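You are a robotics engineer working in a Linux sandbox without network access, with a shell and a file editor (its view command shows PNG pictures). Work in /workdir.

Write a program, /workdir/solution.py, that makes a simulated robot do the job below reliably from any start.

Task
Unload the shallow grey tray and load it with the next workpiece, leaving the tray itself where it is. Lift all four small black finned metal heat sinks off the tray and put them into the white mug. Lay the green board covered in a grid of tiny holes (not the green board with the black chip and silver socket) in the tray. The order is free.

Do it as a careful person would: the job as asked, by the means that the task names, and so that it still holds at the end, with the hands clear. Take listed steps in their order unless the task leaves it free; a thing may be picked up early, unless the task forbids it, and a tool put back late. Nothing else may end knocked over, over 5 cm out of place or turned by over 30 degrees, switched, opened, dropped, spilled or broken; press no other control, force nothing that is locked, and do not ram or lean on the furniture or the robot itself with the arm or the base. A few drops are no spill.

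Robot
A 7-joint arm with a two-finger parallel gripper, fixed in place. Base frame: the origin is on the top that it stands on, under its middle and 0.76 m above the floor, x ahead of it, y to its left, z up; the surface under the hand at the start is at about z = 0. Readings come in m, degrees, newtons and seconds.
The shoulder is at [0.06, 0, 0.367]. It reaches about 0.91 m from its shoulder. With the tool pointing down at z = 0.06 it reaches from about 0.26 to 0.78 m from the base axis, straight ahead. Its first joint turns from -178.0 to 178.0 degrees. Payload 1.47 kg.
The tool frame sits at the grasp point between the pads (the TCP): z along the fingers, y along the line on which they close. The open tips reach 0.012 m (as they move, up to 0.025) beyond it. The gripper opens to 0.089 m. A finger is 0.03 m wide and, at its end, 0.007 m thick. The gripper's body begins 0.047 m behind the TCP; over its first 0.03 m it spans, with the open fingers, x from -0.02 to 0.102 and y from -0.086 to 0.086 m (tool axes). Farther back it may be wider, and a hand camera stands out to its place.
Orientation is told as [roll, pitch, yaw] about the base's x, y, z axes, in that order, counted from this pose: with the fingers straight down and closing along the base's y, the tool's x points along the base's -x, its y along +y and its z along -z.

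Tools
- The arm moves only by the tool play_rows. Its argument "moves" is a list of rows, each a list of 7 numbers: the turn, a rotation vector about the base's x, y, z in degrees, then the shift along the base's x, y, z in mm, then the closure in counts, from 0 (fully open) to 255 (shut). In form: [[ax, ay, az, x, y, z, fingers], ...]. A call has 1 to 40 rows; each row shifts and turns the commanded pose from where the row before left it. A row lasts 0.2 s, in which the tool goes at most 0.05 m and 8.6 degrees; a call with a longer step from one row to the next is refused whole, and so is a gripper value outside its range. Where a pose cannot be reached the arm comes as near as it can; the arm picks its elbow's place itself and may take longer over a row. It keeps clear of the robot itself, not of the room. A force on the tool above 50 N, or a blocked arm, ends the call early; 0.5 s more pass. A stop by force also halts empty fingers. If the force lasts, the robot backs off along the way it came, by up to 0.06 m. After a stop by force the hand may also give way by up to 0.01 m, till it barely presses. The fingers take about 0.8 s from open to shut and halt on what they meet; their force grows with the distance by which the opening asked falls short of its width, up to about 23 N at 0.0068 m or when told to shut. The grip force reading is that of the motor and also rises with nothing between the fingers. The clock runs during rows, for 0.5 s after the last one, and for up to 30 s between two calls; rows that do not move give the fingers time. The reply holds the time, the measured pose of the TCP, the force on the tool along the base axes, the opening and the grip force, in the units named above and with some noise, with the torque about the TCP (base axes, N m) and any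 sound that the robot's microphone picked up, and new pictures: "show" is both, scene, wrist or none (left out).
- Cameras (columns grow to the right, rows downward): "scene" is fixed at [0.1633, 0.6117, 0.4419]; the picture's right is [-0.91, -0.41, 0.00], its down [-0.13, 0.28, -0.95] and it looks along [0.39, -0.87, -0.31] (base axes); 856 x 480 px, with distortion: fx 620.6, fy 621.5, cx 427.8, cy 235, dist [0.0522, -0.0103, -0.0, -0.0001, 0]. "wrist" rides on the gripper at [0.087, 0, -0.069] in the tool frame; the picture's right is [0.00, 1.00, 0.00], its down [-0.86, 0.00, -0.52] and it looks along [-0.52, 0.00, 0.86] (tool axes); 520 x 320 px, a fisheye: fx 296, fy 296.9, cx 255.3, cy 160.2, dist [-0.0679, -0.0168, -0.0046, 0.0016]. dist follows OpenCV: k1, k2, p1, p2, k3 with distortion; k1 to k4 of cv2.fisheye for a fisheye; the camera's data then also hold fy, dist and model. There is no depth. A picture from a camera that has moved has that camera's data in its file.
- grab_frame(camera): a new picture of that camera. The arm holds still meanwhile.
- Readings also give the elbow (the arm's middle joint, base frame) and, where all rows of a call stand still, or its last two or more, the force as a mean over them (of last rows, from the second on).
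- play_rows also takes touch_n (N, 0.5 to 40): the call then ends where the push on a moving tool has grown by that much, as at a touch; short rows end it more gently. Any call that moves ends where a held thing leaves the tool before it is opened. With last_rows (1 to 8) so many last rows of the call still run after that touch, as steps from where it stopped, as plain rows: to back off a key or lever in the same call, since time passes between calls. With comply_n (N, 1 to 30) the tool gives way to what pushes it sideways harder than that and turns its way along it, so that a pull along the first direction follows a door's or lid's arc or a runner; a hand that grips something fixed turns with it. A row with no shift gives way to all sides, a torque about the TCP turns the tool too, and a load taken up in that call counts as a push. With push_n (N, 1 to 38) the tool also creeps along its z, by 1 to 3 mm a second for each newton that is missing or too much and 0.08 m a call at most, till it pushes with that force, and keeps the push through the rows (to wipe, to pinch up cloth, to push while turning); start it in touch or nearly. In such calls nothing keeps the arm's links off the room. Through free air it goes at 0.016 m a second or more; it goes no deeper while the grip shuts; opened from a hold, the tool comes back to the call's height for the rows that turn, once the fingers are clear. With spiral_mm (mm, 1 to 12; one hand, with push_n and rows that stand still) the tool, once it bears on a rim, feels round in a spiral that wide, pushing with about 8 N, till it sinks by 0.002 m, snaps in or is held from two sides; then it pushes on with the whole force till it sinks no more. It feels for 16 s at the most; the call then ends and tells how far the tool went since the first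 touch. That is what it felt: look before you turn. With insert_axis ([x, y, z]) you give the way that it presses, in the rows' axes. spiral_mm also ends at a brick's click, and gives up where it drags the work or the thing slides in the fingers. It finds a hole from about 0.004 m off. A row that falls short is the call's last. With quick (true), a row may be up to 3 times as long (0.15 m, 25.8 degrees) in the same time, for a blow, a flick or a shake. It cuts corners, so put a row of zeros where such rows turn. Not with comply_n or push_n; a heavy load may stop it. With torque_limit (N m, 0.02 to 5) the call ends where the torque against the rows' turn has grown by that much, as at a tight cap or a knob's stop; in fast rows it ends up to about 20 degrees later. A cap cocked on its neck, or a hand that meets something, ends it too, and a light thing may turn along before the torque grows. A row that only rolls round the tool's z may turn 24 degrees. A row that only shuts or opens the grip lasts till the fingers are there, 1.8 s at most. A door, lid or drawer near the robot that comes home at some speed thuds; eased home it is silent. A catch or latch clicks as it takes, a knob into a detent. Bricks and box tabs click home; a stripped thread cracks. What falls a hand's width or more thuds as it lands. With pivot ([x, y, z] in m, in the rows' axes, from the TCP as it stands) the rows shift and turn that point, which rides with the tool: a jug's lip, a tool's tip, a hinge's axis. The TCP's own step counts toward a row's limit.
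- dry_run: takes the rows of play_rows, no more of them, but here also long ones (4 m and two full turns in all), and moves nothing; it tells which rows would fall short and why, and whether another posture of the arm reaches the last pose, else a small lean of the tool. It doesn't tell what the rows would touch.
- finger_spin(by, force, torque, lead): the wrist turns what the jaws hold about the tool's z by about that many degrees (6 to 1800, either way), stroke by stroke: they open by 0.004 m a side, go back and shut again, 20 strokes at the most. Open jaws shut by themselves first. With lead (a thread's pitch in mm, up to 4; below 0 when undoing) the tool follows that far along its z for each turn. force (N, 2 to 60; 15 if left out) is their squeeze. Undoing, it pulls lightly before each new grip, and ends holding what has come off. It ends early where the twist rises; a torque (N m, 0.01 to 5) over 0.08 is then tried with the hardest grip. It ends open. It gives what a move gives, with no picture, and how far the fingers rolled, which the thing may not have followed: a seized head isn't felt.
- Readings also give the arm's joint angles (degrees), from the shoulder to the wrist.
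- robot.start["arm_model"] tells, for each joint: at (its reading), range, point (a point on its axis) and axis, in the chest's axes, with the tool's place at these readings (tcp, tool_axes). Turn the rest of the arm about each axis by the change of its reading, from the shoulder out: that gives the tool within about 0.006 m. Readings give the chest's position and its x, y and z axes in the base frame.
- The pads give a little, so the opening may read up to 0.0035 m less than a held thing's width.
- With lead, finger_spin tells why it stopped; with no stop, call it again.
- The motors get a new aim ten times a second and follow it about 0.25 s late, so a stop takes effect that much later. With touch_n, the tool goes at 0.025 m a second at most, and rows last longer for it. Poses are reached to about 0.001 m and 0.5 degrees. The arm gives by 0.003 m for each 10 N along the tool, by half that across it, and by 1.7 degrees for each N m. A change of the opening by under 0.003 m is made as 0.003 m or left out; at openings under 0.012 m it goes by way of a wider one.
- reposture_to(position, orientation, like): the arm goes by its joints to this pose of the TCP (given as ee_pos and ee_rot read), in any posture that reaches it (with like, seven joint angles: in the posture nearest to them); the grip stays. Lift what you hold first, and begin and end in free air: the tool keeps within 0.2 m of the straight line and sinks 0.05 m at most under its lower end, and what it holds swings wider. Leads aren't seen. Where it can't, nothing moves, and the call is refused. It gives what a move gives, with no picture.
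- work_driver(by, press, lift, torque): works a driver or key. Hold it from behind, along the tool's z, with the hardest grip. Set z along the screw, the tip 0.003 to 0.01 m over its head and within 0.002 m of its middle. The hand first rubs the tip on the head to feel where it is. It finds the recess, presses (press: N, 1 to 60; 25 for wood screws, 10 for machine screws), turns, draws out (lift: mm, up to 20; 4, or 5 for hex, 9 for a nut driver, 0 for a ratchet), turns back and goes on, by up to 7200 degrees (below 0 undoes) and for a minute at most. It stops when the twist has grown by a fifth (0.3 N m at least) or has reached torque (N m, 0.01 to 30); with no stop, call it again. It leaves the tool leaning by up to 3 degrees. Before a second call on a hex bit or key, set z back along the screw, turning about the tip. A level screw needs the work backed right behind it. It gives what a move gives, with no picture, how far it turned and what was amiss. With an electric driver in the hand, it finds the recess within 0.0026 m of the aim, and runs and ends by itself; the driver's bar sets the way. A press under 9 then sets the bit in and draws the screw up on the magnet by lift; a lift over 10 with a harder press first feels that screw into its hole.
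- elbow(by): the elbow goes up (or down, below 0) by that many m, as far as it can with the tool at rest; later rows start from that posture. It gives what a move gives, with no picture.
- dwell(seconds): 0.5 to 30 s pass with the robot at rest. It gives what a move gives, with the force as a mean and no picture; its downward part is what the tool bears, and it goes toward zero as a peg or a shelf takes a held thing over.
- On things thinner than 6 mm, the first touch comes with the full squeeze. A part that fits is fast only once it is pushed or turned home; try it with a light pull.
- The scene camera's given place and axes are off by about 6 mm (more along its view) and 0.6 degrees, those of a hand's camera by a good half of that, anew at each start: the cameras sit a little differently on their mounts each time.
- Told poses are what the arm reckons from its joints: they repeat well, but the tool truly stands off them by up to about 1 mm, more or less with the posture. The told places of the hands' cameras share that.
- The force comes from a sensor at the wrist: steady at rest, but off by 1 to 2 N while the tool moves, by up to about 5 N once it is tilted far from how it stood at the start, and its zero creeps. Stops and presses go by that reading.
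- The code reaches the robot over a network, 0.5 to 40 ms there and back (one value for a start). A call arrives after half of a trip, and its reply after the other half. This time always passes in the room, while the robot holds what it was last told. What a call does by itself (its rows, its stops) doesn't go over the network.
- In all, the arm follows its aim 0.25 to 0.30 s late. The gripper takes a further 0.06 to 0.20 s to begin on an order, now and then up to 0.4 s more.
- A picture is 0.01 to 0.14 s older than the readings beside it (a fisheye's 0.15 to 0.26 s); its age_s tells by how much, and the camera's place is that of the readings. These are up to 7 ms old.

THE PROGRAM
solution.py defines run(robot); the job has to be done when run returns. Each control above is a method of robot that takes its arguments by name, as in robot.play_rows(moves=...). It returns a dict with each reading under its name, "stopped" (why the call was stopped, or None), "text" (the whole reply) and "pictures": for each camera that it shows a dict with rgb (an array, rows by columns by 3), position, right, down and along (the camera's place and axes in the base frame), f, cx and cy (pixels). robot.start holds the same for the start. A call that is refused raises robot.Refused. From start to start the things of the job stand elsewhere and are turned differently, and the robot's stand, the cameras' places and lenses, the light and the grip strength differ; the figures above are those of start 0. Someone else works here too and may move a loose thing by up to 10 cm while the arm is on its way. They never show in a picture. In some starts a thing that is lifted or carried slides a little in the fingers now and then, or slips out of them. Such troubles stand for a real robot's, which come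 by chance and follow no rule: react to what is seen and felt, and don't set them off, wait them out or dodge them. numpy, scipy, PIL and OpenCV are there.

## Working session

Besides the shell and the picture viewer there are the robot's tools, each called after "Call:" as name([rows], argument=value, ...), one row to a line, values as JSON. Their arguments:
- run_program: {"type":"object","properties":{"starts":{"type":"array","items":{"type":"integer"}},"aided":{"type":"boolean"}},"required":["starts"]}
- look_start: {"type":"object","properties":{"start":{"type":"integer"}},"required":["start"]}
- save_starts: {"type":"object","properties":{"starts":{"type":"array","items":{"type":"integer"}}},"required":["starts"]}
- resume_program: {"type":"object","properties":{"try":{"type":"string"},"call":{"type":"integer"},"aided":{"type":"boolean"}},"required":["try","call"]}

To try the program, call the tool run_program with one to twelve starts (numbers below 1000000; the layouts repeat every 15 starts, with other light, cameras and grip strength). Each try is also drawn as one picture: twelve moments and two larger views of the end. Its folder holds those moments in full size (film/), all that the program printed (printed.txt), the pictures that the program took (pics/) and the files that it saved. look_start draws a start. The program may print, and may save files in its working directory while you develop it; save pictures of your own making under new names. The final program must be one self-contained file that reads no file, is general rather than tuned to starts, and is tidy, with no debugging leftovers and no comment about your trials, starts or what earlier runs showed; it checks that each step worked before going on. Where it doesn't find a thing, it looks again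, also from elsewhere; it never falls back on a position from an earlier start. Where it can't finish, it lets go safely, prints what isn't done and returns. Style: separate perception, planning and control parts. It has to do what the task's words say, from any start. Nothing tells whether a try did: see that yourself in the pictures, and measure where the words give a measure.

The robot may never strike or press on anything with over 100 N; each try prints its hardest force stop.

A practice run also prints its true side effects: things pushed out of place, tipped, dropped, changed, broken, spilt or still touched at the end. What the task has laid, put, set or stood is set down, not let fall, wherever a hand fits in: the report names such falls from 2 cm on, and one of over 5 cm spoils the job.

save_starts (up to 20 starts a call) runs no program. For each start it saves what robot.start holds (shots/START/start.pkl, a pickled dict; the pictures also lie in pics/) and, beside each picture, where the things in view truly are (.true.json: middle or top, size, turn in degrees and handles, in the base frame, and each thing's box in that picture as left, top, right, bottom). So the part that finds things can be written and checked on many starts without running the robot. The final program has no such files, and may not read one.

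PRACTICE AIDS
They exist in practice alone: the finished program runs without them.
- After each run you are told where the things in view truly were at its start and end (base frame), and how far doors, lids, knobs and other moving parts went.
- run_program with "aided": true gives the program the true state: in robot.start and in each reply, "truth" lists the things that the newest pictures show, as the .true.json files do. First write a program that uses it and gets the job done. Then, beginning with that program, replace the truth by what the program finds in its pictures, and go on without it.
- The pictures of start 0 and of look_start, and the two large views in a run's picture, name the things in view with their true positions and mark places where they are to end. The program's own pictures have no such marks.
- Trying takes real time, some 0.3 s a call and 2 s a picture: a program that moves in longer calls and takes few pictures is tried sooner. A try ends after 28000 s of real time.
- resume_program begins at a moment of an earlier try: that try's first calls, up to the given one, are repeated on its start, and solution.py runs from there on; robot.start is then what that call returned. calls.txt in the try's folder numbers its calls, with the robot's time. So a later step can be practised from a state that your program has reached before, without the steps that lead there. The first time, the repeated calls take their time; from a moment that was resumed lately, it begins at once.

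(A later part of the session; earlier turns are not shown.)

```bash
cd /workdir && ls && ls dev runs && cat src/00_head* src/10_geometry* src/20_picture* src/22_finders*
```

```text
dev
pics
runs
shots
solution.py
src
src_v1
src_v2
src_v3
src_v4
start0
dev:
aided_main.py
build.sh
cam.py
collect.py
ev.py
explib.py
inject.sh
kin.py
load.py
loop.py
loop.sh
moves.py
resume.py
resume.sh
sheet.py
show.py
show.sh
solution_019.py
sub.py
sum.py
surveys.py
tail.py

runs:
003_start2
004_start2
005_start2
006_start2
007_start0
007_start1
007_start3
007_start4
007_start5
007_start6
007_start7
007_start8
008_start0
008_start1
008_start2
009_start0
009_start1
009_start2
010_start10
010_start11
010_start12
010_start13
010_start14
010_start15
010_start16
010_start17
010_start18
010_start9
011_start17
011_start3
011_start30
011_start4
011_start5
011_start6
012_start0
012_start2
012_start3
012_start4
012_start7
013_start0
013_start1
013_start10
013_start15
013_start2
013_start3
013_start4
013_start5
013_start6
013_start7
013_start8
013_start9
014_start0
014_start1
014_start2
014_start3
014_start4
014_start5
015_start1
015_start19
015_start20
015_start21
015_start22
015_start23
015_start24
015_start25
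015_start26
015_start27
015_start28
015_start45
016_start46
016_start47
016_start48
016_start49
016_start50
016_start51
016_start53
016_start60
017_start50
017_start61
017_start62
017_start63
017_start64
017_start66
017_start75
017_start90
018_start105
018_start63
018_start68
018_start70
019_start120
019_start121
019_start122
019_start123
019_start124
019_start125
019_start126
019_start127
019_start128
019_start129
019_start130
019_start131
020_start124
020_start125
020_start128
020_start130
021_start200
021_start201
021_start202
021_start203
021_start204
021_start210
022_start202
022_start203
022_start205
022_start206
022_start210
022_start225
023_start225
024_start225
025_start225
026_start206
027_start203
028_start206
029_start124
030_start210
031_start124
032_start124
033_start211
033_start212
033_start213
033_start214
033_start216
033_start218
033_start240
"""Move the four heat sinks from the grey tray into the mug, then lay the perforated board in it.

Lengths are in metres and angles in degrees, in the robot's base frame unless said otherwise.
"""
from contextlib import suppress
from copy import copy
from dataclasses import dataclass, replace
from itertools import product

import cv2
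import numpy as np
from scipy.optimize import least_squares
from scipy.spatial.transform import Rotation

FULL_OPENING = 0.089


# ---------------------------------------------------------------------------
# Geometry
# ---------------------------------------------------------------------------

UP = np.array([0.0, 0.0, 1.0])
TOOL_DOWN = np.diag([-1.0, 1.0, -1.0])


def wrap(angle, period=360.0):
    return (angle + period / 2) % period - period / 2


def unit(v):
    return np.asarray(v, float) / np.linalg.norm(v)


def capped(v, limit):
    return v * limit / max(np.linalg.norm(v), limit)


def heading(angle):
    return np.array([np.cos(np.radians(angle)), np.sin(np.radians(angle)), 0.0])


def bearing(v):
    return float(np.degrees(np.arctan2(v[1], v[0])))


def at_height(point, z):
    return np.array([point[0], point[1], z], float)


def flat_distance(a, b):
    return float(np.hypot(a[0] - b[0], a[1] - b[1]))


def turn(vector):
    """Rotation matrix of a rotation vector given in degrees."""
    return Rotation.from_rotvec(np.radians(vector)).as_matrix()


def turn_vector(matrix):
    return np.degrees(Rotation.from_matrix(matrix).as_rotvec())


def turn_between(a, b):
    """The least rotation vector that turns one direction into another."""
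    axis = np.cross(a, b)
    size = np.linalg.norm(axis)
    return axis / max(size, 1e-9) * np.degrees(np.arctan2(size, np.dot(a, b)))


def hand_rotation(camera_side, lean=(0.0, 0.0, 0.0)):
    """Fingers down with the camera at a bearing, then leant by a rotation vector."""
    return turn(lean) @ turn(UP * (camera_side + 180.0)) @ TOOL_DOWN


def lean_towards(angle, amount):
    """The lean that points the fingers towards a bearing."""
    return amount * heading(angle - 90.0)


def side_and_lean(rotation):
    """Inverse of hand_rotation."""
    lean = turn_between(-UP, rotation[:, 2])
    return bearing(turn(-lean) @ rotation[:, 0]), lean


def box_corners(xs, ys, zs):
    return np.array([[x, y, z] for x in xs for y in ys for z in zs])


def circle(radius, z):
    return np.array([radius * heading(angle) + z * UP for angle in range(0, 360, 6)])


def rounded_ring(length, width, radius, z):
    """Points round a level rectangle with rounded corners, anticlockwise."""
    return np.array([[sx * (length / 2 - radius), sy * (width / 2 - radius), z]
                     + radius * heading(90 * k + step)
                     for k, (sx, sy) in enumerate([(1, 1), (-1, 1), (-1, -1), (1, -1)])
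                     for step in np.linspace(0, 90, 9)])


@dataclass(frozen=True)
class Pose:
    position: np.ndarray
    rotation: np.ndarray

    @staticmethod
    def level(position, yaw=0.0):
        return Pose(np.asarray(position, float), turn(UP * yaw))

    @property
    def yaw(self):
        return bearing(self.rotation[:, 0])

    def to_world(self, points):
        return self.position + np.asarray(points) @ self.rotation.T

    def to_local(self, points):
        return (np.asarray(points) - self.position) @ self.rotation

    def seen_from(self, frame):
        return Pose(frame.to_local(self.position), frame.rotation.T @ self.rotation)

    def placed_in(self, frame):
        return Pose(frame.to_world(self.position), frame.rotation @ self.rotation)

    def moved(self, change):
        """Shifted by three numbers (m) and turned about its origin by three more (degrees)."""
        return Pose(self.position + change[:3], turn(change[3:]) @ self.rotation)

    def turned_about(self, pivot, vector):
        return Pose(pivot + turn(vector) @ (self.position - pivot), turn(vector) @ self.rotation)

    def squared(self, direction, limit):
        """With its nearest axis turned onto a direction, if that is within a limit."""
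        cosines = direction @ self.rotation
        nearest = np.abs(cosines).argmax()
        vector = turn_between(np.sign(cosines[nearest]) * self.rotation[:, nearest], direction)
        return self.turned_about(self.position, vector) if np.linalg.norm(vector) < limit else self

    def shifted(self, offset):
        return Pose(self.position + offset, self.rotation)

    def at_height(self, z):
        return Pose(at_height(self.position, z), self.rotation)

    def backed(self, distance):
        """Drawn back along its own z."""
        return self.shifted(-distance * self.rotation[:, 2])


# ---------------------------------------------------------------------------
# Perception: pictures
# ---------------------------------------------------------------------------

def finger_reach(opening):
    """How far the fingertips stand out beyond the TCP."""
    return 0.025 - 0.013 * (opening / FULL_OPENING) ** 3


def finger_boxes(opening):
    """Corners of boxes round the fingers and their links, in the tool frame."""
    half, tip = opening / 2, finger_reach(opening)
    parts = [((-0.017, 0.017), (-0.002, 0.009), (-0.045, 0.002)),
             ((-0.015, 0.015), (0.000, 0.016), (-0.050, -0.008)),
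             ((-0.018, 0.018), (0.000, 0.024), (-0.075, -0.038)),
             ((-0.012, 0.012), (0.010, 0.055), (-0.075, -0.050))]
    return [box_corners(xs, sign * (half + np.array(ys)), tip + np.array(zs))
            for xs, ys, zs in parts for sign in (1, -1)]


def told_camera(data):
    axes = np.array([data[k] for k in ("right", "down", "along")], float).T
    return Pose(np.array(data["position"], float), Rotation.from_matrix(axes).as_matrix())


class Picture:
    """A picture as images of grey, log brightness and greenness, with its camera's pose and
    how far that may be off."""

    def __init__(self, data, camera, doubt=0.0):
        self.camera, self.doubt = camera, doubt
        self.focal = np.array([data["f"], data.get("fy", data["f"])])
        self.middle = np.array([data["cx"], data["cy"]])
        self.dist = np.array(data.get("dist", np.zeros(5)), float)
        self.fisheye = data.get("model") == "fisheye"
        rgb = cv2.GaussianBlur(np.asarray(data["rgb"], np.float32), (0, 0), 0.7)
        self.rgb = rgb / float(np.percentile(rgb.mean(axis=2), 98))
        self.grey = self.rgb.mean(axis=2)
        self.light = np.log(self.grey + 0.03)
        logs = np.log(self.rgb + 0.06)
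        self.green = logs[..., 1] - (logs[..., 0] + logs[..., 2]) / 2
        self.usable = np.ones(self.grey.shape, np.float32)
        if self.fisheye:
            v, u = np.indices(self.grey.shape)
            self.usable[np.hypot(u - self.middle[0], v - self.middle[1]) > 0.92 * self.focal[0]] = 0

    def hide(self, corners):
        """Leave out what a convex thing covers."""
        pixels = np.round(self.project(corners)).astype(np.int32)
        cv2.fillConvexPoly(self.usable, cv2.convexHull(pixels), 0.0)

    def with_green_dark(self):
        """A copy whose grey image shows only colour: the greener, the darker."""
        other = copy(self)
        other.grey = np.exp(4 * (np.median(self.green) - self.green))
        return other

    def project(self, points):
        local = self.camera.to_local(points)
        xy, depth, k = local[..., :2], local[..., 2], self.dist
        radius = np.maximum(np.hypot(xy[..., 0], xy[..., 1]), 1e-9)
        if self.fisheye:
            angle = np.minimum(np.arctan2(radius, depth), 1.25)
            a = angle ** 2
            bent = angle * (1 + a * (k[0] + a * (k[1] + a * (k[2] + a * k[3]))))
        else:
            slope = np.minimum(radius / np.maximum(depth, 1e-6), 1.5)
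            a = slope ** 2
            bent = slope * (1 + a * (k[0] + a * (k[1] + a * k[4])))
        return xy * (bent / radius)[..., None] * self.focal + self.middle

    def read(self, image, pixels):
        """Values of one of this picture's images at pixels; zero outside of it."""
        grid = np.asarray(pixels, np.float32)
        rows = grid.reshape(-1, grid.shape[-2], 2)
        values = cv2.remap(image, rows, None, cv2.INTER_LINEAR)
        return values.reshape(grid.shape[:-1] + image.shape[2:])

    def typical(self, image, points, percentile=50):
        """The level of one of this picture's images over the points that it shows."""
        pixels = self.project(points)
        values = self.read(image, pixels)[self.shows(pixels)]
        return float(np.percentile(values, percentile)) if len(values) else np.nan

    def shows(self, pixels):
        return self.read(self.usable, pixels) > 0.99

    def raised(self, point, z):
        """The place at another height that this picture shows at the same pixel."""
        ray = self.camera.position - point
        return point + ray * (z - point[2]) / ray[2]

    def pixel_size(self, point):
        return float(np.linalg.norm(point - self.camera.position) / self.focal[0])


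def plan_grid(half_width, step):
    """Points of a level square round the origin; columns run along x and rows along y."""
    offsets = np.arange(-round(half_width / step), round(half_width / step) + 1) * step
    x, y = np.meshgrid(offsets, offsets)
    return np.stack([x, y, np.zeros_like(x)], axis=-1)


# ---------------------------------------------------------------------------
# Perception: fitting shapes to the edges in pictures
# ---------------------------------------------------------------------------

def spread_along(lines, count):
    """Evenly spread points on a list of (from, to) lines, with the lines' directions."""
    lines = np.asarray(lines, float)
    spans = lines[:, 1] - lines[:, 0]
    lengths = np.linalg.norm(spans, axis=1)
    ends = np.cumsum(lengths)
    marks = (np.arange(count) + 0.5) / count * ends[-1]
    index = np.searchsorted(ends, marks)
    directions = spans[index] / lengths[index, None]
    return lines[index, 1] - (ends[index] - marks)[:, None] * directions, directions


def closed(ring):
    return np.stack([ring, np.roll(ring, -1, axis=0)], axis=1)


def silhouette(corners, eye):
    """The corners of a convex thing that bound it, anticlockwise as the eye sees them."""
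    rays = corners - eye
    along = unit(rays.mean(axis=0))
    right = unit(np.cross(along, [0.6, 0.64, 0.48]))
    flat = rays @ np.array([right, np.cross(right, along)]).T / (rays @ along)[:, None]
    return corners[cv2.convexHull(flat.astype(np.float32), returnPoints=False)[:, 0]]


def find_edges(picture, points, directions, reach):
    """Near each point of a line, the best edge within reach (pixels) that is brighter on
    the line's right: its pixel, its normal and its contrast."""
    pixels = picture.project(points)
    along = picture.project(points + 0.001 * directions) - pixels
    normals = along[:, ::-1] * [-1, 1] / np.maximum(np.linalg.norm(along, axis=1), 1e-9)[:, None]
    offsets = np.arange(-reach - 1.5, reach + 1.6, 0.5)
    line = pixels[:, None] + offsets[:, None] * normals[:, None]
    grey, shown = picture.read(picture.grey, line), picture.shows(line)
    rise = (grey[:, 4:] - grey[:, :-4]) * (shown[:, 4:] & shown[:, :-4])
    level = (grey[:, 4:] + grey[:, :-4]) / 2 + 0.05
    liking = np.exp(-0.5 * (offsets[3:-3] / reach) ** 2)
    rows = np.arange(len(points))
    best = (rise[:, 1:-1] / np.sqrt(level[:, 1:-1]) * liking).argmax(axis=1) + 1
    before, peak, after = (rise[rows, best + k] for k in (-1, 0, 1))
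    fraction = np.clip((after - before) / np.maximum(4 * peak - 2 * (before + after), 1e-6), -1, 1)
    found = pixels + (offsets[best + 2] + 0.5 * fraction)[:, None] * normals
    return found, normals, np.where(picture.shows(pixels), peak / level[rows, best], np.nan)


@dataclass(frozen=True)
class Fit:
    """A pose, how well the pictures agree with it (0 to 1) and the share that they show."""
    pose: Pose
    quality: float
    visible: float


def ranked(fits, least_quality, least_visible):
    """The poses of the good fits, best first, one for each place."""
    poses = []
    for fit in sorted(fits, key=lambda fit: -fit.quality):
        if (fit.quality >= least_quality and fit.visible >= least_visible
                and all(flat_distance(fit.pose.position, p.position) > 0.015 for p in poses)):
            poses.append(fit.pose)
    return poses


def fit_edges(pictures, outline, first, spread, reaches):
    """Move a shape till its outline lies on edges. outline(eye) gives points and directions in
    the shape's frame; spread tells how unsure the first pose is (see Pose.moved)."""
    steps = np.diag(np.asarray(spread, float))[np.nonzero(spread)]
    change = np.zeros(len(steps))
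    for reach in reaches:
        pose, marks = first.moved(change @ steps), []
        for picture in pictures:
            points, directions = outline(pose.to_local(picture.camera.position))
            marks.append((picture, points, *find_edges(
                picture, pose.to_world(points), directions @ pose.rotation.T, reach)))

        def gaps(x):
            moved = first.moved(x @ steps)
            return np.concatenate([np.sum((p.project(moved.to_world(points)) - found) * normals, 1)
                                   for p, points, found, normals, _ in marks])

        contrast = np.concatenate([mark[4] for mark in marks])
        trust = np.clip(np.nan_to_num(contrast) / 0.2, 0, 1)
        gap = gaps(change)
        slopes = np.array([gaps(change + 0.01 * e) - gap for e in np.eye(len(steps))]).T / 0.01
        offset = gap - slopes @ change
        for scale in reach * np.array([1.0, 0.5, 0.25, 0.25, 0.25]):
            weighted = slopes.T * trust ** 2 / (1 + (gap / scale) ** 2)
            change = -np.linalg.solve(weighted @ slopes + np.eye(len(steps)), weighted @ offset)
            change = np.clip(change, -3, 3)
            gap = offset + slopes @ change
    visible = ~np.isnan(contrast)
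    tolerance = 0.7 + 0.0005 / min(p.pixel_size(first.position) for p in pictures)
    agreeing = np.sum((np.abs(gap) < tolerance) & (trust > 0.4))
    return Fit(first.moved(change @ steps), agreeing / max(visible.sum(), 1), visible.mean())


# ---------------------------------------------------------------------------
# Perception: the hand camera's mount
# ---------------------------------------------------------------------------

def pad_outline():
    """The edges of the open fingers' pads that the hand camera sees against the room."""
    inner, outer, tip = FULL_OPENING / 2, FULL_OPENING / 2 + 0.0076, 0.0098
    lines = np.array([[[-0.0145, inner, tip - 0.028], [-0.0145, inner, tip - 0.005]],
                      [[-0.0105, inner, tip], [0.0105, inner, tip]],
                      [[0.015, inner + 0.003, tip], [0.015, outer - 0.001, tip]],
                      [[0.015, outer, tip - 0.002], [0.015, outer, tip - 0.013]]])
    return spread_along(np.r_[lines[:, ::-1], lines * [1, -1, 1]], 120)


def camera_shift(frames):
    """How far the hand camera sits off its told place, in its own axes, judged by where the
    open fingers appear. frames are (picture data, hand pose) with different backgrounds."""
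    cameras = [(told_camera(data), hand) for data, hand in frames]
    mount = Pose(np.mean([hand.to_local(c.position) for c, hand in cameras], axis=0),
                 Rotation.from_matrix([hand.rotation.T @ c.rotation for c, hand in cameras])
                 .mean().as_matrix())
    brightest = np.max([data["rgb"] for data, _ in frames], axis=0)
    picture = Picture({**frames[0][0], "rgb": brightest}, mount)
    fit = fit_edges([picture], lambda eye: pad_outline(), Pose.level([0, 0, 0]),
                    [0.01, 0.01, 0.01, 0, 0, 0], (32, 24, 16, 8, 4, 2))
    return -fit.pose.position @ mount.rotation if fit.quality > 0.92 else None


# ---------------------------------------------------------------------------
# Perception: searching a picture as if seen from above
# ---------------------------------------------------------------------------

class PlanView:
    """A level square of the room as a picture shows it."""

    def __init__(self, picture, centre, half_width, step):
        self.picture, self.step = picture, step
        self.points = centre + plan_grid(half_width, step)
        self.pixels = picture.project(self.points)
        self.shown = picture.shows(self.pixels)

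    def image(self, source):
        values = self.picture.read(source, self.pixels)
        return np.where(self.shown, values, np.median(source)).astype(np.float32)

    def stencil(self, half_width, yaw):
        """The x and y of a kernel's cells in the frame of a thing turned by yaw."""
        cells = plan_grid(half_width, self.step) @ turn(UP * yaw)
        return cells[..., 0], cells[..., 1]

    def best(self, scores, yaws, count, spacing):
        """Poses at the highest peaks of the score maps, one map for each yaw."""
        scores = np.asarray(scores, np.float32)
        top = np.where(self.shown, scores.max(axis=0), -np.inf).astype(np.float32)
        size = 2 * round(spacing / self.step) + 1
        peaks = np.argwhere((top >= cv2.dilate(top, np.ones((size, size)))) & (top > 0))
        peaks = sorted(map(tuple, peaks), key=lambda cell: -top[cell])[:count]
        return [Pose.level(self.points[r, c], yaws[scores[:, r, c].argmax()]) for r, c in peaks]


def mean_under(image, mask):
    return cv2.filter2D(image, -1, (mask / mask.sum()).astype(np.float32))


def convex_outline(corners, count):
    return lambda eye: spread_along(closed(silhouette(corners, eye)), count)


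def if_dark(fit, picture, inside, outside, margin):
    """The fit, marked down unless the points inside are darker than those outside and not green."""
    darker = picture.typical(picture.light, outside, 40) - picture.typical(picture.light, inside)
    greener = picture.typical(picture.green, inside) - np.median(picture.green)
    factor = np.clip(darker / margin, 0, 1) * np.clip((0.16 - greener) / 0.08, 0, 1)
    return replace(fit, quality=fit.quality * np.nan_to_num(factor))


# ---------------------------------------------------------------------------
# Perception: the tray (its origin is the middle of its underside, x is along its length)
# ---------------------------------------------------------------------------

TRAY_HALF = np.array([0.075, 0.040])
TRAY_INNER_HALF = np.array([0.068, 0.034])
TRAY_RIM, TRAY_FLOOR = 0.012, 0.0035
TRAY_OUTLINE = convex_outline(np.r_[rounded_ring(0.146, 0.076, 0.007, TRAY_RIM),
                                    rounded_ring(0.148, 0.078, 0.007, 0.0)], 100)


def tray_guesses(picture, centre, radius):
    """Dark-edged oblongs of the tray's size with something brighter on every side."""
    view = PlanView(picture, at_height(centre, TRAY_RIM / 2), radius, 0.004)
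    light = view.image(cv2.erode(picture.light, np.ones((3, 3))))
    yaws, scores = np.arange(0, 180, 7.5), []
    for yaw in yaws:
        x, y = view.stencil(0.11, yaw)
        sides = [(sign * a - half, np.abs(b) < 0.8 * other) for sign in (1, -1)
                 for a, b, (half, other) in ((x, y, TRAY_HALF), (y, x, TRAY_HALF[::-1]))]
        scores.append(np.min([mean_under(light, beside & (np.abs(out - 0.018) < 0.007))
                              - mean_under(light, beside & (np.abs(out + 0.005) < 0.005))
                              for out, beside in sides], axis=0))
    return [Pose.level(at_height(p.position + shift * heading(p.yaw), 0.0), p.yaw + angle)
            for p in view.best(scores, yaws, 6, 0.04)
            for shift, angle in ((0, 0), (0, -25), (0, 25), (-0.014, 0), (0.014, 0))]


def tray_ring(margin, z):
    """Points round the tray, a margin outside of its edge."""
    return spread_along(closed(rounded_ring(*2 * (TRAY_HALF + margin), 0.007, z)), 120)[0]


def tray_fit(picture, guess):
    """The tray is told by its dark walls, since its floor may shine."""
    spread = [0.015, 0.015, picture.doubt, 0, 0, 10]
    fit = fit_edges([picture], TRAY_OUTLINE, guess, spread, (12, 8, 5, 3, 2))
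    walls, outside = (fit.pose.to_world(tray_ring(margin, 0.008)) for margin in (-0.004, 0.012))
    return if_dark(fit, picture, walls, outside, 0.4)


def find_trays(picture, centre, radius, *last_seen):
    guesses = [*last_seen, *tray_guesses(picture, centre, radius)]
    return ranked([tray_fit(picture, guess) for guess in guesses], 0.65, 0.6)


def within_tray(tray, points, margin):
    return bool(np.all(np.abs(tray.to_local(points)[..., :2]) < TRAY_INNER_HALF + margin))


# ---------------------------------------------------------------------------
# Perception: the mug (its origin is the middle of its foot)
# ---------------------------------------------------------------------------

MUG_RADIUS, MUG_BORE, MUG_HEIGHT = 0.039, 0.0355, 0.095


def mug_outline(eye):
    """The bright body's silhouette, and the rim's near side against the shaded inside."""
    body = silhouette(np.r_[circle(MUG_RADIUS, MUG_HEIGHT), circle(0.038, 0.005)], eye)
    bore = closed(circle(MUG_BORE, MUG_HEIGHT))
    near_side = bore[bore[:, 0, :2] @ unit(eye[:2]) > 0.012]
    return spread_along(np.r_[closed(body[::-1]), near_side], 140)


def wall_guesses(picture, centre, radius):
    """Places where an upright cylinder of the mug's size would be evenly white and brighter
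    than what shows beside and above it."""
    view = PlanView(picture, at_height(centre, 0.0), radius, 0.005)
    away = (view.points - picture.camera.position) * [1, 1, 0]
    away /= np.maximum(np.linalg.norm(away, axis=-1, keepdims=True), 1e-6)
    across = np.cross(UP, away)

    def light(back, aside, heights=(0.02, 0.05, 0.08)):
        foot = view.points + back * away + aside * across
        return np.array([picture.read(picture.light, picture.project(foot + z * UP))
                         for z in heights])

    wall = np.concatenate([light(-0.037, 0.012 * k) for k in (-1, 0, 1)])
    steps = [np.mean(light(-0.022, 0.032 * s) - light(0.0, 0.048 * s), axis=0) for s in (1, -1)]
    steps.append(wall.mean(axis=0) - light(0.048, 0.0, (MUG_HEIGHT + 0.008,))[0])
    score = np.mean(np.minimum(steps, 0.8), axis=0) + np.min(steps, axis=0) / 2 - wall.std(axis=0)
    view.shown = picture.shows(picture.project(view.points - MUG_RADIUS * away + 0.07 * UP))
    return view.best([score], [0.0], 10, 0.02)


def rim_guesses(picture, centre, radius):
    """Places where a ring of the rim's size, at its height, is brighter than its two sides."""
    view = PlanView(picture, at_height(centre, MUG_HEIGHT), radius, 0.0015)
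    light, shown = view.image(picture.light), view.shown.astype(np.float32)
    x, y = view.stencil(0.05, 0.0)
    distance, angle = np.hypot(x, y), np.degrees(np.arctan2(y, x))
    steps = []
    for middle in range(0, 360, 20):
        inside, rim, outside = (
            (np.abs(distance - r) < 0.002) & (np.abs(wrap(angle - middle)) < 10)
            for r in (MUG_BORE - 0.003, MUG_BORE + 0.002, MUG_RADIUS + 0.004))
        step = sum(np.clip(mean_under(light, rim) - mean_under(light, side), -0.6, most)
                   for side, most in ((inside, 0.5), (outside, 0.2)))
        steps.append(step * (mean_under(shown, inside | outside) > 0.9))
    view.shown[:] = True
    return [peak.at_height(0.0) for peak in view.best([np.mean(steps, axis=0)], [0.0], 3, 0.02)]


def mug_fit(picture, guess):
    spread = [0.015, 0.015, picture.doubt, 0, 0, 0]
    return fit_edges([picture], mug_outline, guess, spread, (12, 6, 3, 2))


def find_mugs(picture, centre, radius):
    guesses = [Pose.level(at_height(centre, 0.0)), *wall_guesses(picture, centre, radius),
               *rim_guesses(picture, centre, min(radius, 0.2))]
    return ranked([mug_fit(picture, guess) for guess in guesses], 0.55, 0.5)


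# ---------------------------------------------------------------------------
# Perception: the heat sinks (the origin is in the middle; they may rest on any face)
# ---------------------------------------------------------------------------

SINK_HALF = np.array([0.0115, 0.0125, 0.008])
SINK_CORNERS = box_corners(*np.outer(SINK_HALF, [-1, 1]))
SINK_OUTLINE = convex_outline(0.96 * SINK_CORNERS, 48)
SINK_RESTS = [np.eye(3), turn([90, 0, 0]), turn([0, 90, 0])]


def sink_extent(sink, direction):
    """How far the heat sink reaches from its middle in a direction."""
    return float(np.abs(direction @ sink.rotation) @ SINK_HALF)


def brightness_at(picture, place):
    return picture.typical(picture.light, place + circle(0.005, 0.0))


def sink_guesses(picture, centre, radius):
    """Small spots that are darker than what lies round them."""
    view = PlanView(picture, centre, radius, 0.002)
    light = view.image(picture.light)
    x, y = view.stencil(0.03, 0.0)
    distance, angle = np.hypot(x, y), np.degrees(np.arctan2(y, x))
    around = [mean_under(light, (np.abs(distance - 0.022) < 0.005) & (np.abs(wrap(angle - a)) < 23))
              for a in range(0, 360, 45)]
    score = np.mean(np.sort(around, axis=0)[1:5], axis=0) - mean_under(light, distance < 0.011)
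    return view.best([score - 0.15], [0.0], 8, 0.012)


def sink_fit(pictures, centres, spread):
    """The best fit near some places, over the faces that it may rest on and its turns."""
    guesses = [Pose(centre, turn(UP * yaw) @ rest)
               for centre, rest, yaw in product(centres, SINK_RESTS, range(0, 180, 30))]
    fits = [fit_edges(pictures, SINK_OUTLINE, guess, spread, (6, 4, 3, 2)) for guess in guesses]
    fit = max(fits, key=lambda f: f.quality * f.visible - 3 * sink_extent(f.pose, UP))
    middle = fit.pose.position
    return if_dark(fit, pictures[0], middle + circle(0.005, 0.0), middle + circle(0.025, 0.0), 0.5)


def sink_seen_again(picture, sink):
    """The heat sink's pose in a close picture, or None if it is not where it was."""
    fit = fit_edges([picture], SINK_OUTLINE, sink, [0.002, 0.002, 0, 0, 0, 3], (10, 6, 4, 2))
    middle = fit.pose.position
    fit = if_dark(fit, picture, middle + circle(0.006, 0.0), middle + circle(0.025, 0.0), 0.3)
    return fit.pose if fit.quality > 0.35 else None


def black_on(tray, picture, place):
    """Whether something blacker than the tray's floor lies in it at a place."""
    floor = picture.typical(picture.light, tray.to_world(tray_ring(-0.011, TRAY_RIM / 2)), 60)
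    return within_tray(tray, place, 0.006) and brightness_at(picture, place) < floor - 0.45


def sinks_on(tray, picture):
    """The heat sinks that lie flat in the tray."""
    centre = tray.position + (TRAY_FLOOR + SINK_HALF[2]) * UP
    fits = [sink_fit([picture], [guess.position], [0.004, 0.004, 0, 0, 0, 12])
            for guess in sink_guesses(picture, centre, 0.1)]
    return [sink for sink in ranked(fits, 0.5, 0.9) if black_on(tray, picture, sink.position)]


def loose_sink_fits(pictures, centre):
    """Fits of heat sinks at any height and lean near a place, from several pictures."""
    fits = []
    for spot in [centre] + [guess.position for guess in sink_guesses(pictures[0], centre, 0.11)]:
        centres = [pictures[0].raised(spot, z) for z in (0.012, 0.028)]
        fits.append(sink_fit(pictures, centres, [0.005, 0.005, 0.006, 7, 7, 12]))
    return [fit for fit in fits if brightness_at(pictures[0], fit.pose.position) < -1.7]


def settled(sink, tray):
    """The heat sink, level and on the bench or the tray's floor if it is nearly so."""
    sink = sink.squared(UP, 14)
    floor = TRAY_FLOOR * within_tray(tray, sink.position, 0.0)
    gap = sink.position[2] - sink_extent(sink, UP) - floor
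    return sink.shifted(-gap * UP) if gap < 0.005 else sink


def darkened_places(before, after, centre, radius):
    """Where something small and dark has turned up between two pictures from one place."""
    old, new = (PlanView(picture, centre, radius, 0.002) for picture in (before, after))
    change = (old.image(before.light) - new.image(after.light)) * (old.shown & new.shown)
    score = mean_under(change, np.hypot(*new.stencil(0.01, 0.0)) < 0.008)
    return [peak.position for peak in new.best([score - 0.6], [0.0], 3, 0.02)]
```

```bash
cd /workdir && cat src/23_relief* src/24_board* src/30_kin*
```

```text
# ---------------------------------------------------------------------------
# Perception: whatever else lies about
# ---------------------------------------------------------------------------

def relief(pictures, centre, half_width):
    """Points on the edges in the first picture, at the heights where the others show them too."""
    view = PlanView(pictures[0], at_height(centre, 0.0), half_width, 0.001)
    eye, heights = pictures[0].camera.position, np.arange(-0.004, 0.07, 0.0015)
    rays = (eye - view.points) / eye[2]

    def local(image):
        return cv2.GaussianBlur(image, (0, 0), 2.5)

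    first = view.image(pictures[0].light)
    variance = local(first ** 2) - local(first) ** 2

    def likeness(picture, height):
        pixels = picture.project(view.points + height * rays)
        other = picture.read(picture.light, pixels)
        mean = local(other)
        shared = local(first * other) - local(first) * mean
        total = variance + local(other ** 2) - mean ** 2 + 2e-4
        return 2 * shared / total * picture.shows(pixels)

    scores = np.array([np.mean([likeness(p, z) for p in pictures[1:]], axis=0) for z in heights])
    best = heights[scores.argmax(axis=0)]
    rival = np.where(np.abs(heights[:, None, None] - best) > 0.008, scores, 0).max(axis=0)
    slopes = [(1000 * cv2.Sobel(first, -1, *order)).astype(np.int16) for order in ((1, 0), (0, 1))]
    sure = (1 - scores.max(axis=0) < np.minimum(0.15, 0.6 * (1 - rival))) & view.shown
    edges = cv2.Canny(*slopes, 100, 150, L2gradient=True) > 0
    return (view.points + best[..., None] * rays)[sure & edges & (best > 0.004)]


# ---------------------------------------------------------------------------
# Perception: the perforated board (origin in the middle of its top face, pin headers along y)
# ---------------------------------------------------------------------------

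BOARD_HALF = np.array([0.0265, 0.0315])
BOARD_CORNERS = box_corners(*np.outer(BOARD_HALF, [-1, 1]), [0.0])
BOARD_TOP = 0.0048
HEADER_X, HEADER_WIDTH, HEADER_HEIGHT = 0.025, 0.002, 0.0085
BOARD_OUTLINE = convex_outline(np.r_[1.015 * BOARD_CORNERS, BOARD_CORNERS - 0.0016 * UP,
                                     box_corners(*[(-0.026, 0.026)] * 2, [HEADER_HEIGHT])], 80)
FACE_UP, FACE_DOWN = np.eye(3), turn([0, 180, 0])


def leans(board):
    return abs(board.rotation[2, 2]) < 0.95


def board_look(x, y, eye):
    """Brightness and greenness of the board, and where each of the two is known. The grid of
    tinned holes is too fine to resolve and shows as an even, paler field; the back is plain."""
    def within(margin):
        return (np.abs(x) < BOARD_HALF[0] + margin) & (np.abs(y) < BOARD_HALF[1] + margin)

    if eye[2] < 0:
        return [(-1.0 * within(0.0), within(0.003)), (0.3 * within(0.0), within(0.003))]
    header = np.zeros(x.shape, bool)
    for foot in (-HEADER_X, HEADER_X):
        top = foot + (foot - eye[0]) * HEADER_HEIGHT / (eye[2] - HEADER_HEIGHT)
        header |= (x > min(foot, top) - 0.0015) & (x < max(foot, top) + 0.0015)
    x, y = np.abs(x), np.abs(y)
    parts = [header & (y < 0.026), (x < 0.0205) & (y < 0.0225),
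             (x < 0.019) & (np.abs(y - 0.0265) < 0.0012), within(0.0)]
    light = np.select(parts, [-0.5, 0.0, -0.3, -0.8], -0.3)
    green = np.select(parts, [0.0, 0.17, 0.27, 0.42], 0.0)
    return [(light, (x < BOARD_HALF[0] - 0.002) & (y < BOARD_HALF[1] - 0.001)),
            (green, within(0.003))]


def board_guesses(picture, centre, radius, face):
    """Places where the picture correlates with the board's look."""
    view = PlanView(picture, centre, radius, 0.002)
    images = [cv2.GaussianBlur(view.image(i), (0, 0), 0.7) for i in (picture.light, picture.green)]
    yaws, scores = np.arange(0, 180, 10), ([], [])
    for yaw in yaws:
        looks = board_look(*view.stencil(0.046, yaw), face[2])
        for image, (look, known), likeness in zip(images, looks, scores):
            look = cv2.GaussianBlur(look, (0, 0), 0.9)
            kernel = known * (look - look[known].mean()) / look[known].std() / known.sum()
            variance = mean_under(image ** 2, known) - mean_under(image, known) ** 2
            likeness.append(cv2.filter2D(image, -1, kernel) / np.sqrt(np.abs(variance) + 1e-3))
    peaks = view.best(np.add(*scores), yaws, 5, 0.02) + view.best(scores[1], yaws, 2, 0.02)
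    return [Pose(peak.position, turn(UP * (peak.yaw + offset)) @ face)
            for peak in peaks for offset in (0, 90)]


def well_shown(picture, pixels):
    """Which cells of a grid the picture shows together with their neighbours."""
    return cv2.erode(picture.shows(pixels).astype(np.uint8), np.ones((5, 5))) > 0


def face_fit(pictures, guess, spread):
    """Move a board that lies face up till the pictures match its look best."""
    cells = plan_grid(0.038, 0.001)
    x, y = cells[..., 0], cells[..., 1]
    steps = np.diag(np.asarray(spread, float))[np.nonzero(spread)]
    pose, change = guess, np.zeros(len(steps))
    for blur in (2.5, 1.3):
        layers, shares = [], []
        for picture in pictures:
            shown = well_shown(picture, picture.project(pose.to_world(cells)))
            shares.append(shown.mean())
            looks = board_look(x, y, pose.to_local(picture.camera.position))
            for image, (look, known) in zip((picture.light, picture.green), looks):
                used = known & shown
                if used.sum() < 500:
                    return Fit(guess, 0.0, 0.0)
                shading = np.linalg.qr(np.c_[np.ones(used.sum()), x[used], y[used]])[0]

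                def pattern(values, used=used, shading=shading):
                    values = cv2.GaussianBlur(values, (0, 0), blur)[used]
                    values = values - shading @ (shading.T @ values)
                    return values / (np.linalg.norm(values) + 1e-6)

                layers.append((picture, image, pattern, pattern(look)))

        def misfit(amounts):
            points = guess.moved(amounts @ steps).to_world(cells)
            return np.concatenate([pattern(p.read(image, p.project(points))) - wanted
                                   for p, image, pattern, wanted in layers] + [0.03 * amounts])

        def slopes(amounts):
            return np.array([misfit(amounts + e) - misfit(amounts - e)
                             for e in 0.03 * np.eye(len(steps))]).T / 0.06

        change = least_squares(misfit, change, slopes, max_nfev=10, ftol=1e-3).x
        pose = guess.moved(change @ steps)
    likeness = 1 - np.sum(misfit(change)[:-len(steps)] ** 2) / (2 * len(layers))
    return Fit(pose, likeness, min(shares))


def outline_fit(pictures, guess, spread):
    """Fit the board's silhouette, as darker or else as greener than what is behind it."""
    return max((fit_edges(views, BOARD_OUTLINE, guess, spread, (12, 8, 5, 3, 2))
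                for views in (pictures, [picture.with_green_dark() for picture in pictures])),
               key=lambda fit: fit.quality)


def back_fit(pictures, guess, spread):
    """Fit the outline of a board that lies face down; it must be plain and green inside."""
    fit = outline_fit(pictures, guess, spread)
    picture, inside = pictures[0], fit.pose.to_world(plan_grid(0.022, 0.001))
    pixels = picture.project(inside)
    light = picture.read(picture.light, pixels)
    grain = (light - cv2.GaussianBlur(light, (0, 0), 3))[well_shown(picture, pixels)]
    plain = len(grain) > 500 and np.std(grain) < 0.05
    green = picture.typical(picture.green, inside, 75) > np.median(picture.green) + 0.065
    return replace(fit, quality=(0.3 + 0.7 * fit.quality) * (plain and green))


def board_fit(pictures, guess):
    """From several pictures, the board's lean is found too. Where it leans or its look is faint,
    its silhouette tells its pose better."""
    lean = 5 * (len(pictures) > 1)
    spread = [0.006, 0.006, 0.005, lean, lean, 10]
    if guess.to_local(pictures[0].camera.position)[2] < 0:
        return back_fit(pictures, guess, spread)
    fit = face_fit(pictures, guess, spread)
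    faint = len(pictures) > 1 and fit.quality < 0.7
    outlines = [outline_fit(pictures, pose, spread)
                for pose in (guess, fit.pose) if faint or leans(pose)]
    for outline in sorted(outlines, key=lambda outline: -outline.quality):
        if (faint or leans(outline.pose)) and outline.quality > 0.7:
            return replace(outline, quality=(fit.quality + outline.quality) / 2)
    return fit


def board_is_gone(picture, board):
    """Whether a close picture shows the board's place, and the board is not there."""
    fit = board_fit([picture], board)
    sight = unit(board.position - picture.camera.position)
    aside = np.linalg.norm(np.cross(fit.pose.position - board.position, sight))
    return fit.visible > 0.5 and (fit.quality < 0.5 or aside > 0.006)


def find_boards(picture, centre, radius, faces, least_quality=0.5):
    return ranked([board_fit([picture], guess) for face in faces
                   for guess in board_guesses(picture, centre, radius, face)], least_quality, 0.7)


def leaning_board_fits(pictures, centre):
    """Fits of a board that leans on something near a place, from several pictures."""
    fits = []
    for level in board_guesses(pictures[0], centre, 0.1, FACE_UP):
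        middle = pictures[0].raised(level.position, 0.028)
        for face, angle in product((FACE_UP, FACE_DOWN), range(0, 360, 90)):
            guess = Pose(middle, turn(45 * heading(level.yaw + angle)) @ level.rotation @ face)
            fits.append(outline_fit(pictures, guess, [0.006, 0.006, 0.006, 10, 10, 10]))
    return [board_fit(pictures, fit.pose) for fit in sorted(fits, key=lambda f: -f.quality)[:4]]


def board_in(tray, picture):
    """The board's pose if it lies within the tray's walls, else None."""
    floor = picture.typical(picture.green, tray.to_world(tray_ring(-0.011, TRAY_FLOOR)), 30)
    centre = tray.position + (TRAY_FLOOR + BOARD_TOP) * UP
    for board in find_boards(picture, centre, 0.05, (FACE_UP, FACE_DOWN)):
        green = picture.typical(picture.green, board.to_world(plan_grid(0.022, 0.002)), 30)
        if green > floor + 0.05 and within_tray(tray, board.to_world(BOARD_CORNERS), 0.004):
            return board
    return None


# ---------------------------------------------------------------------------
# Planning: the arm's reach and posture
# ---------------------------------------------------------------------------

class Kinematics:
    """The arm's joints, from the model that the robot tells."""

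    def __init__(self, start):
        model = start["arm_model"]
        origin, axes = np.array(start["chest position"]), np.array(start["chest axes"])
        self.zero = np.array(model["at"])
        self.limits = np.array(model["range"], float)
        self.points = origin + np.array(model["point"]) @ axes
        self.axes = np.array([unit(a) for a in np.array(model["axis"]) @ axes])
        self.tcp = origin + np.array(model["tcp"]) @ axes
        self.tool = Rotation.from_matrix((np.array(model["tool_axes"]) @ axes).T).as_matrix()
        self.shoulder, elbow, wrist = self.points[[1, 3, 4]]
        self.span = np.linalg.norm(elbow - self.shoulder) + np.linalg.norm(wrist - elbow)
        self.hand_length = self.axes[6] @ (self.tcp - wrist)
        self.hand_offset = np.linalg.norm(np.cross(self.axes[6], self.tcp - wrist))

    def forward(self, joints):
        """The hand's pose and the elbow's place."""
        steps = turn(self.axes * (np.asarray(joints) - self.zero)[:, None])
        rotation, shift, points = np.eye(3), np.zeros(3), []
        for point, step in zip(self.points, steps):
            points.append(rotation @ point + shift)
            shift = shift + rotation @ (point - step @ point)
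            rotation = rotation @ step
        return Pose(rotation @ self.tcp + shift, rotation @ self.tool), points[3]

    def posture(self, pose, aside, distance):
        """Joints for a pose with the elbow a distance aside from the shoulder."""
        outward = bearing(pose.position - self.shoulder)
        sign = np.sign(aside @ heading(outward + 90))
        roll = wrap(outward - side_and_lean(pose.rotation)[0] - 35 * sign)
        first = np.array([outward + 50 * sign, 35, -55 * sign, 120, 40 * sign, 50, roll])

        def misfit(joints):
            hand, elbow = self.forward(joints)
            return np.r_[hand.position - pose.position,
                         0.004 * turn_vector(hand.rotation @ pose.rotation.T),
                         0.1 * ((elbow - self.shoulder) @ aside - distance)]

        low, high = self.limits.T
        return least_squares(misfit, np.clip(first, low + 1, high - 1), bounds=(low, high)).x

    def slack(self, pose):
        """By how much the arm could stretch farther at a pose, in metres."""
        along = pose.rotation[:, 2]
        to_hand = pose.position - self.hand_length * along - self.shoulder
        across = np.linalg.norm(np.cross(to_hand, along)) - self.hand_offset
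        return self.span - np.hypot(to_hand @ along, across)

    def within_reach(self, pose, pivot, outward=None, margin=0.01, run_up=0.0):
        """The pose, leant outward about a pivot as little as it takes to reach it and the start
        of a run-up along the fingers; else None."""
        outward = bearing(pivot - self.shoulder) if outward is None else outward
        for amount in range(0, 46):
            leant = pose.turned_about(pivot, lean_towards(outward, amount))
            if min(self.slack(leant), self.slack(leant.backed(run_up))) > margin:
                return leant
        return None
```

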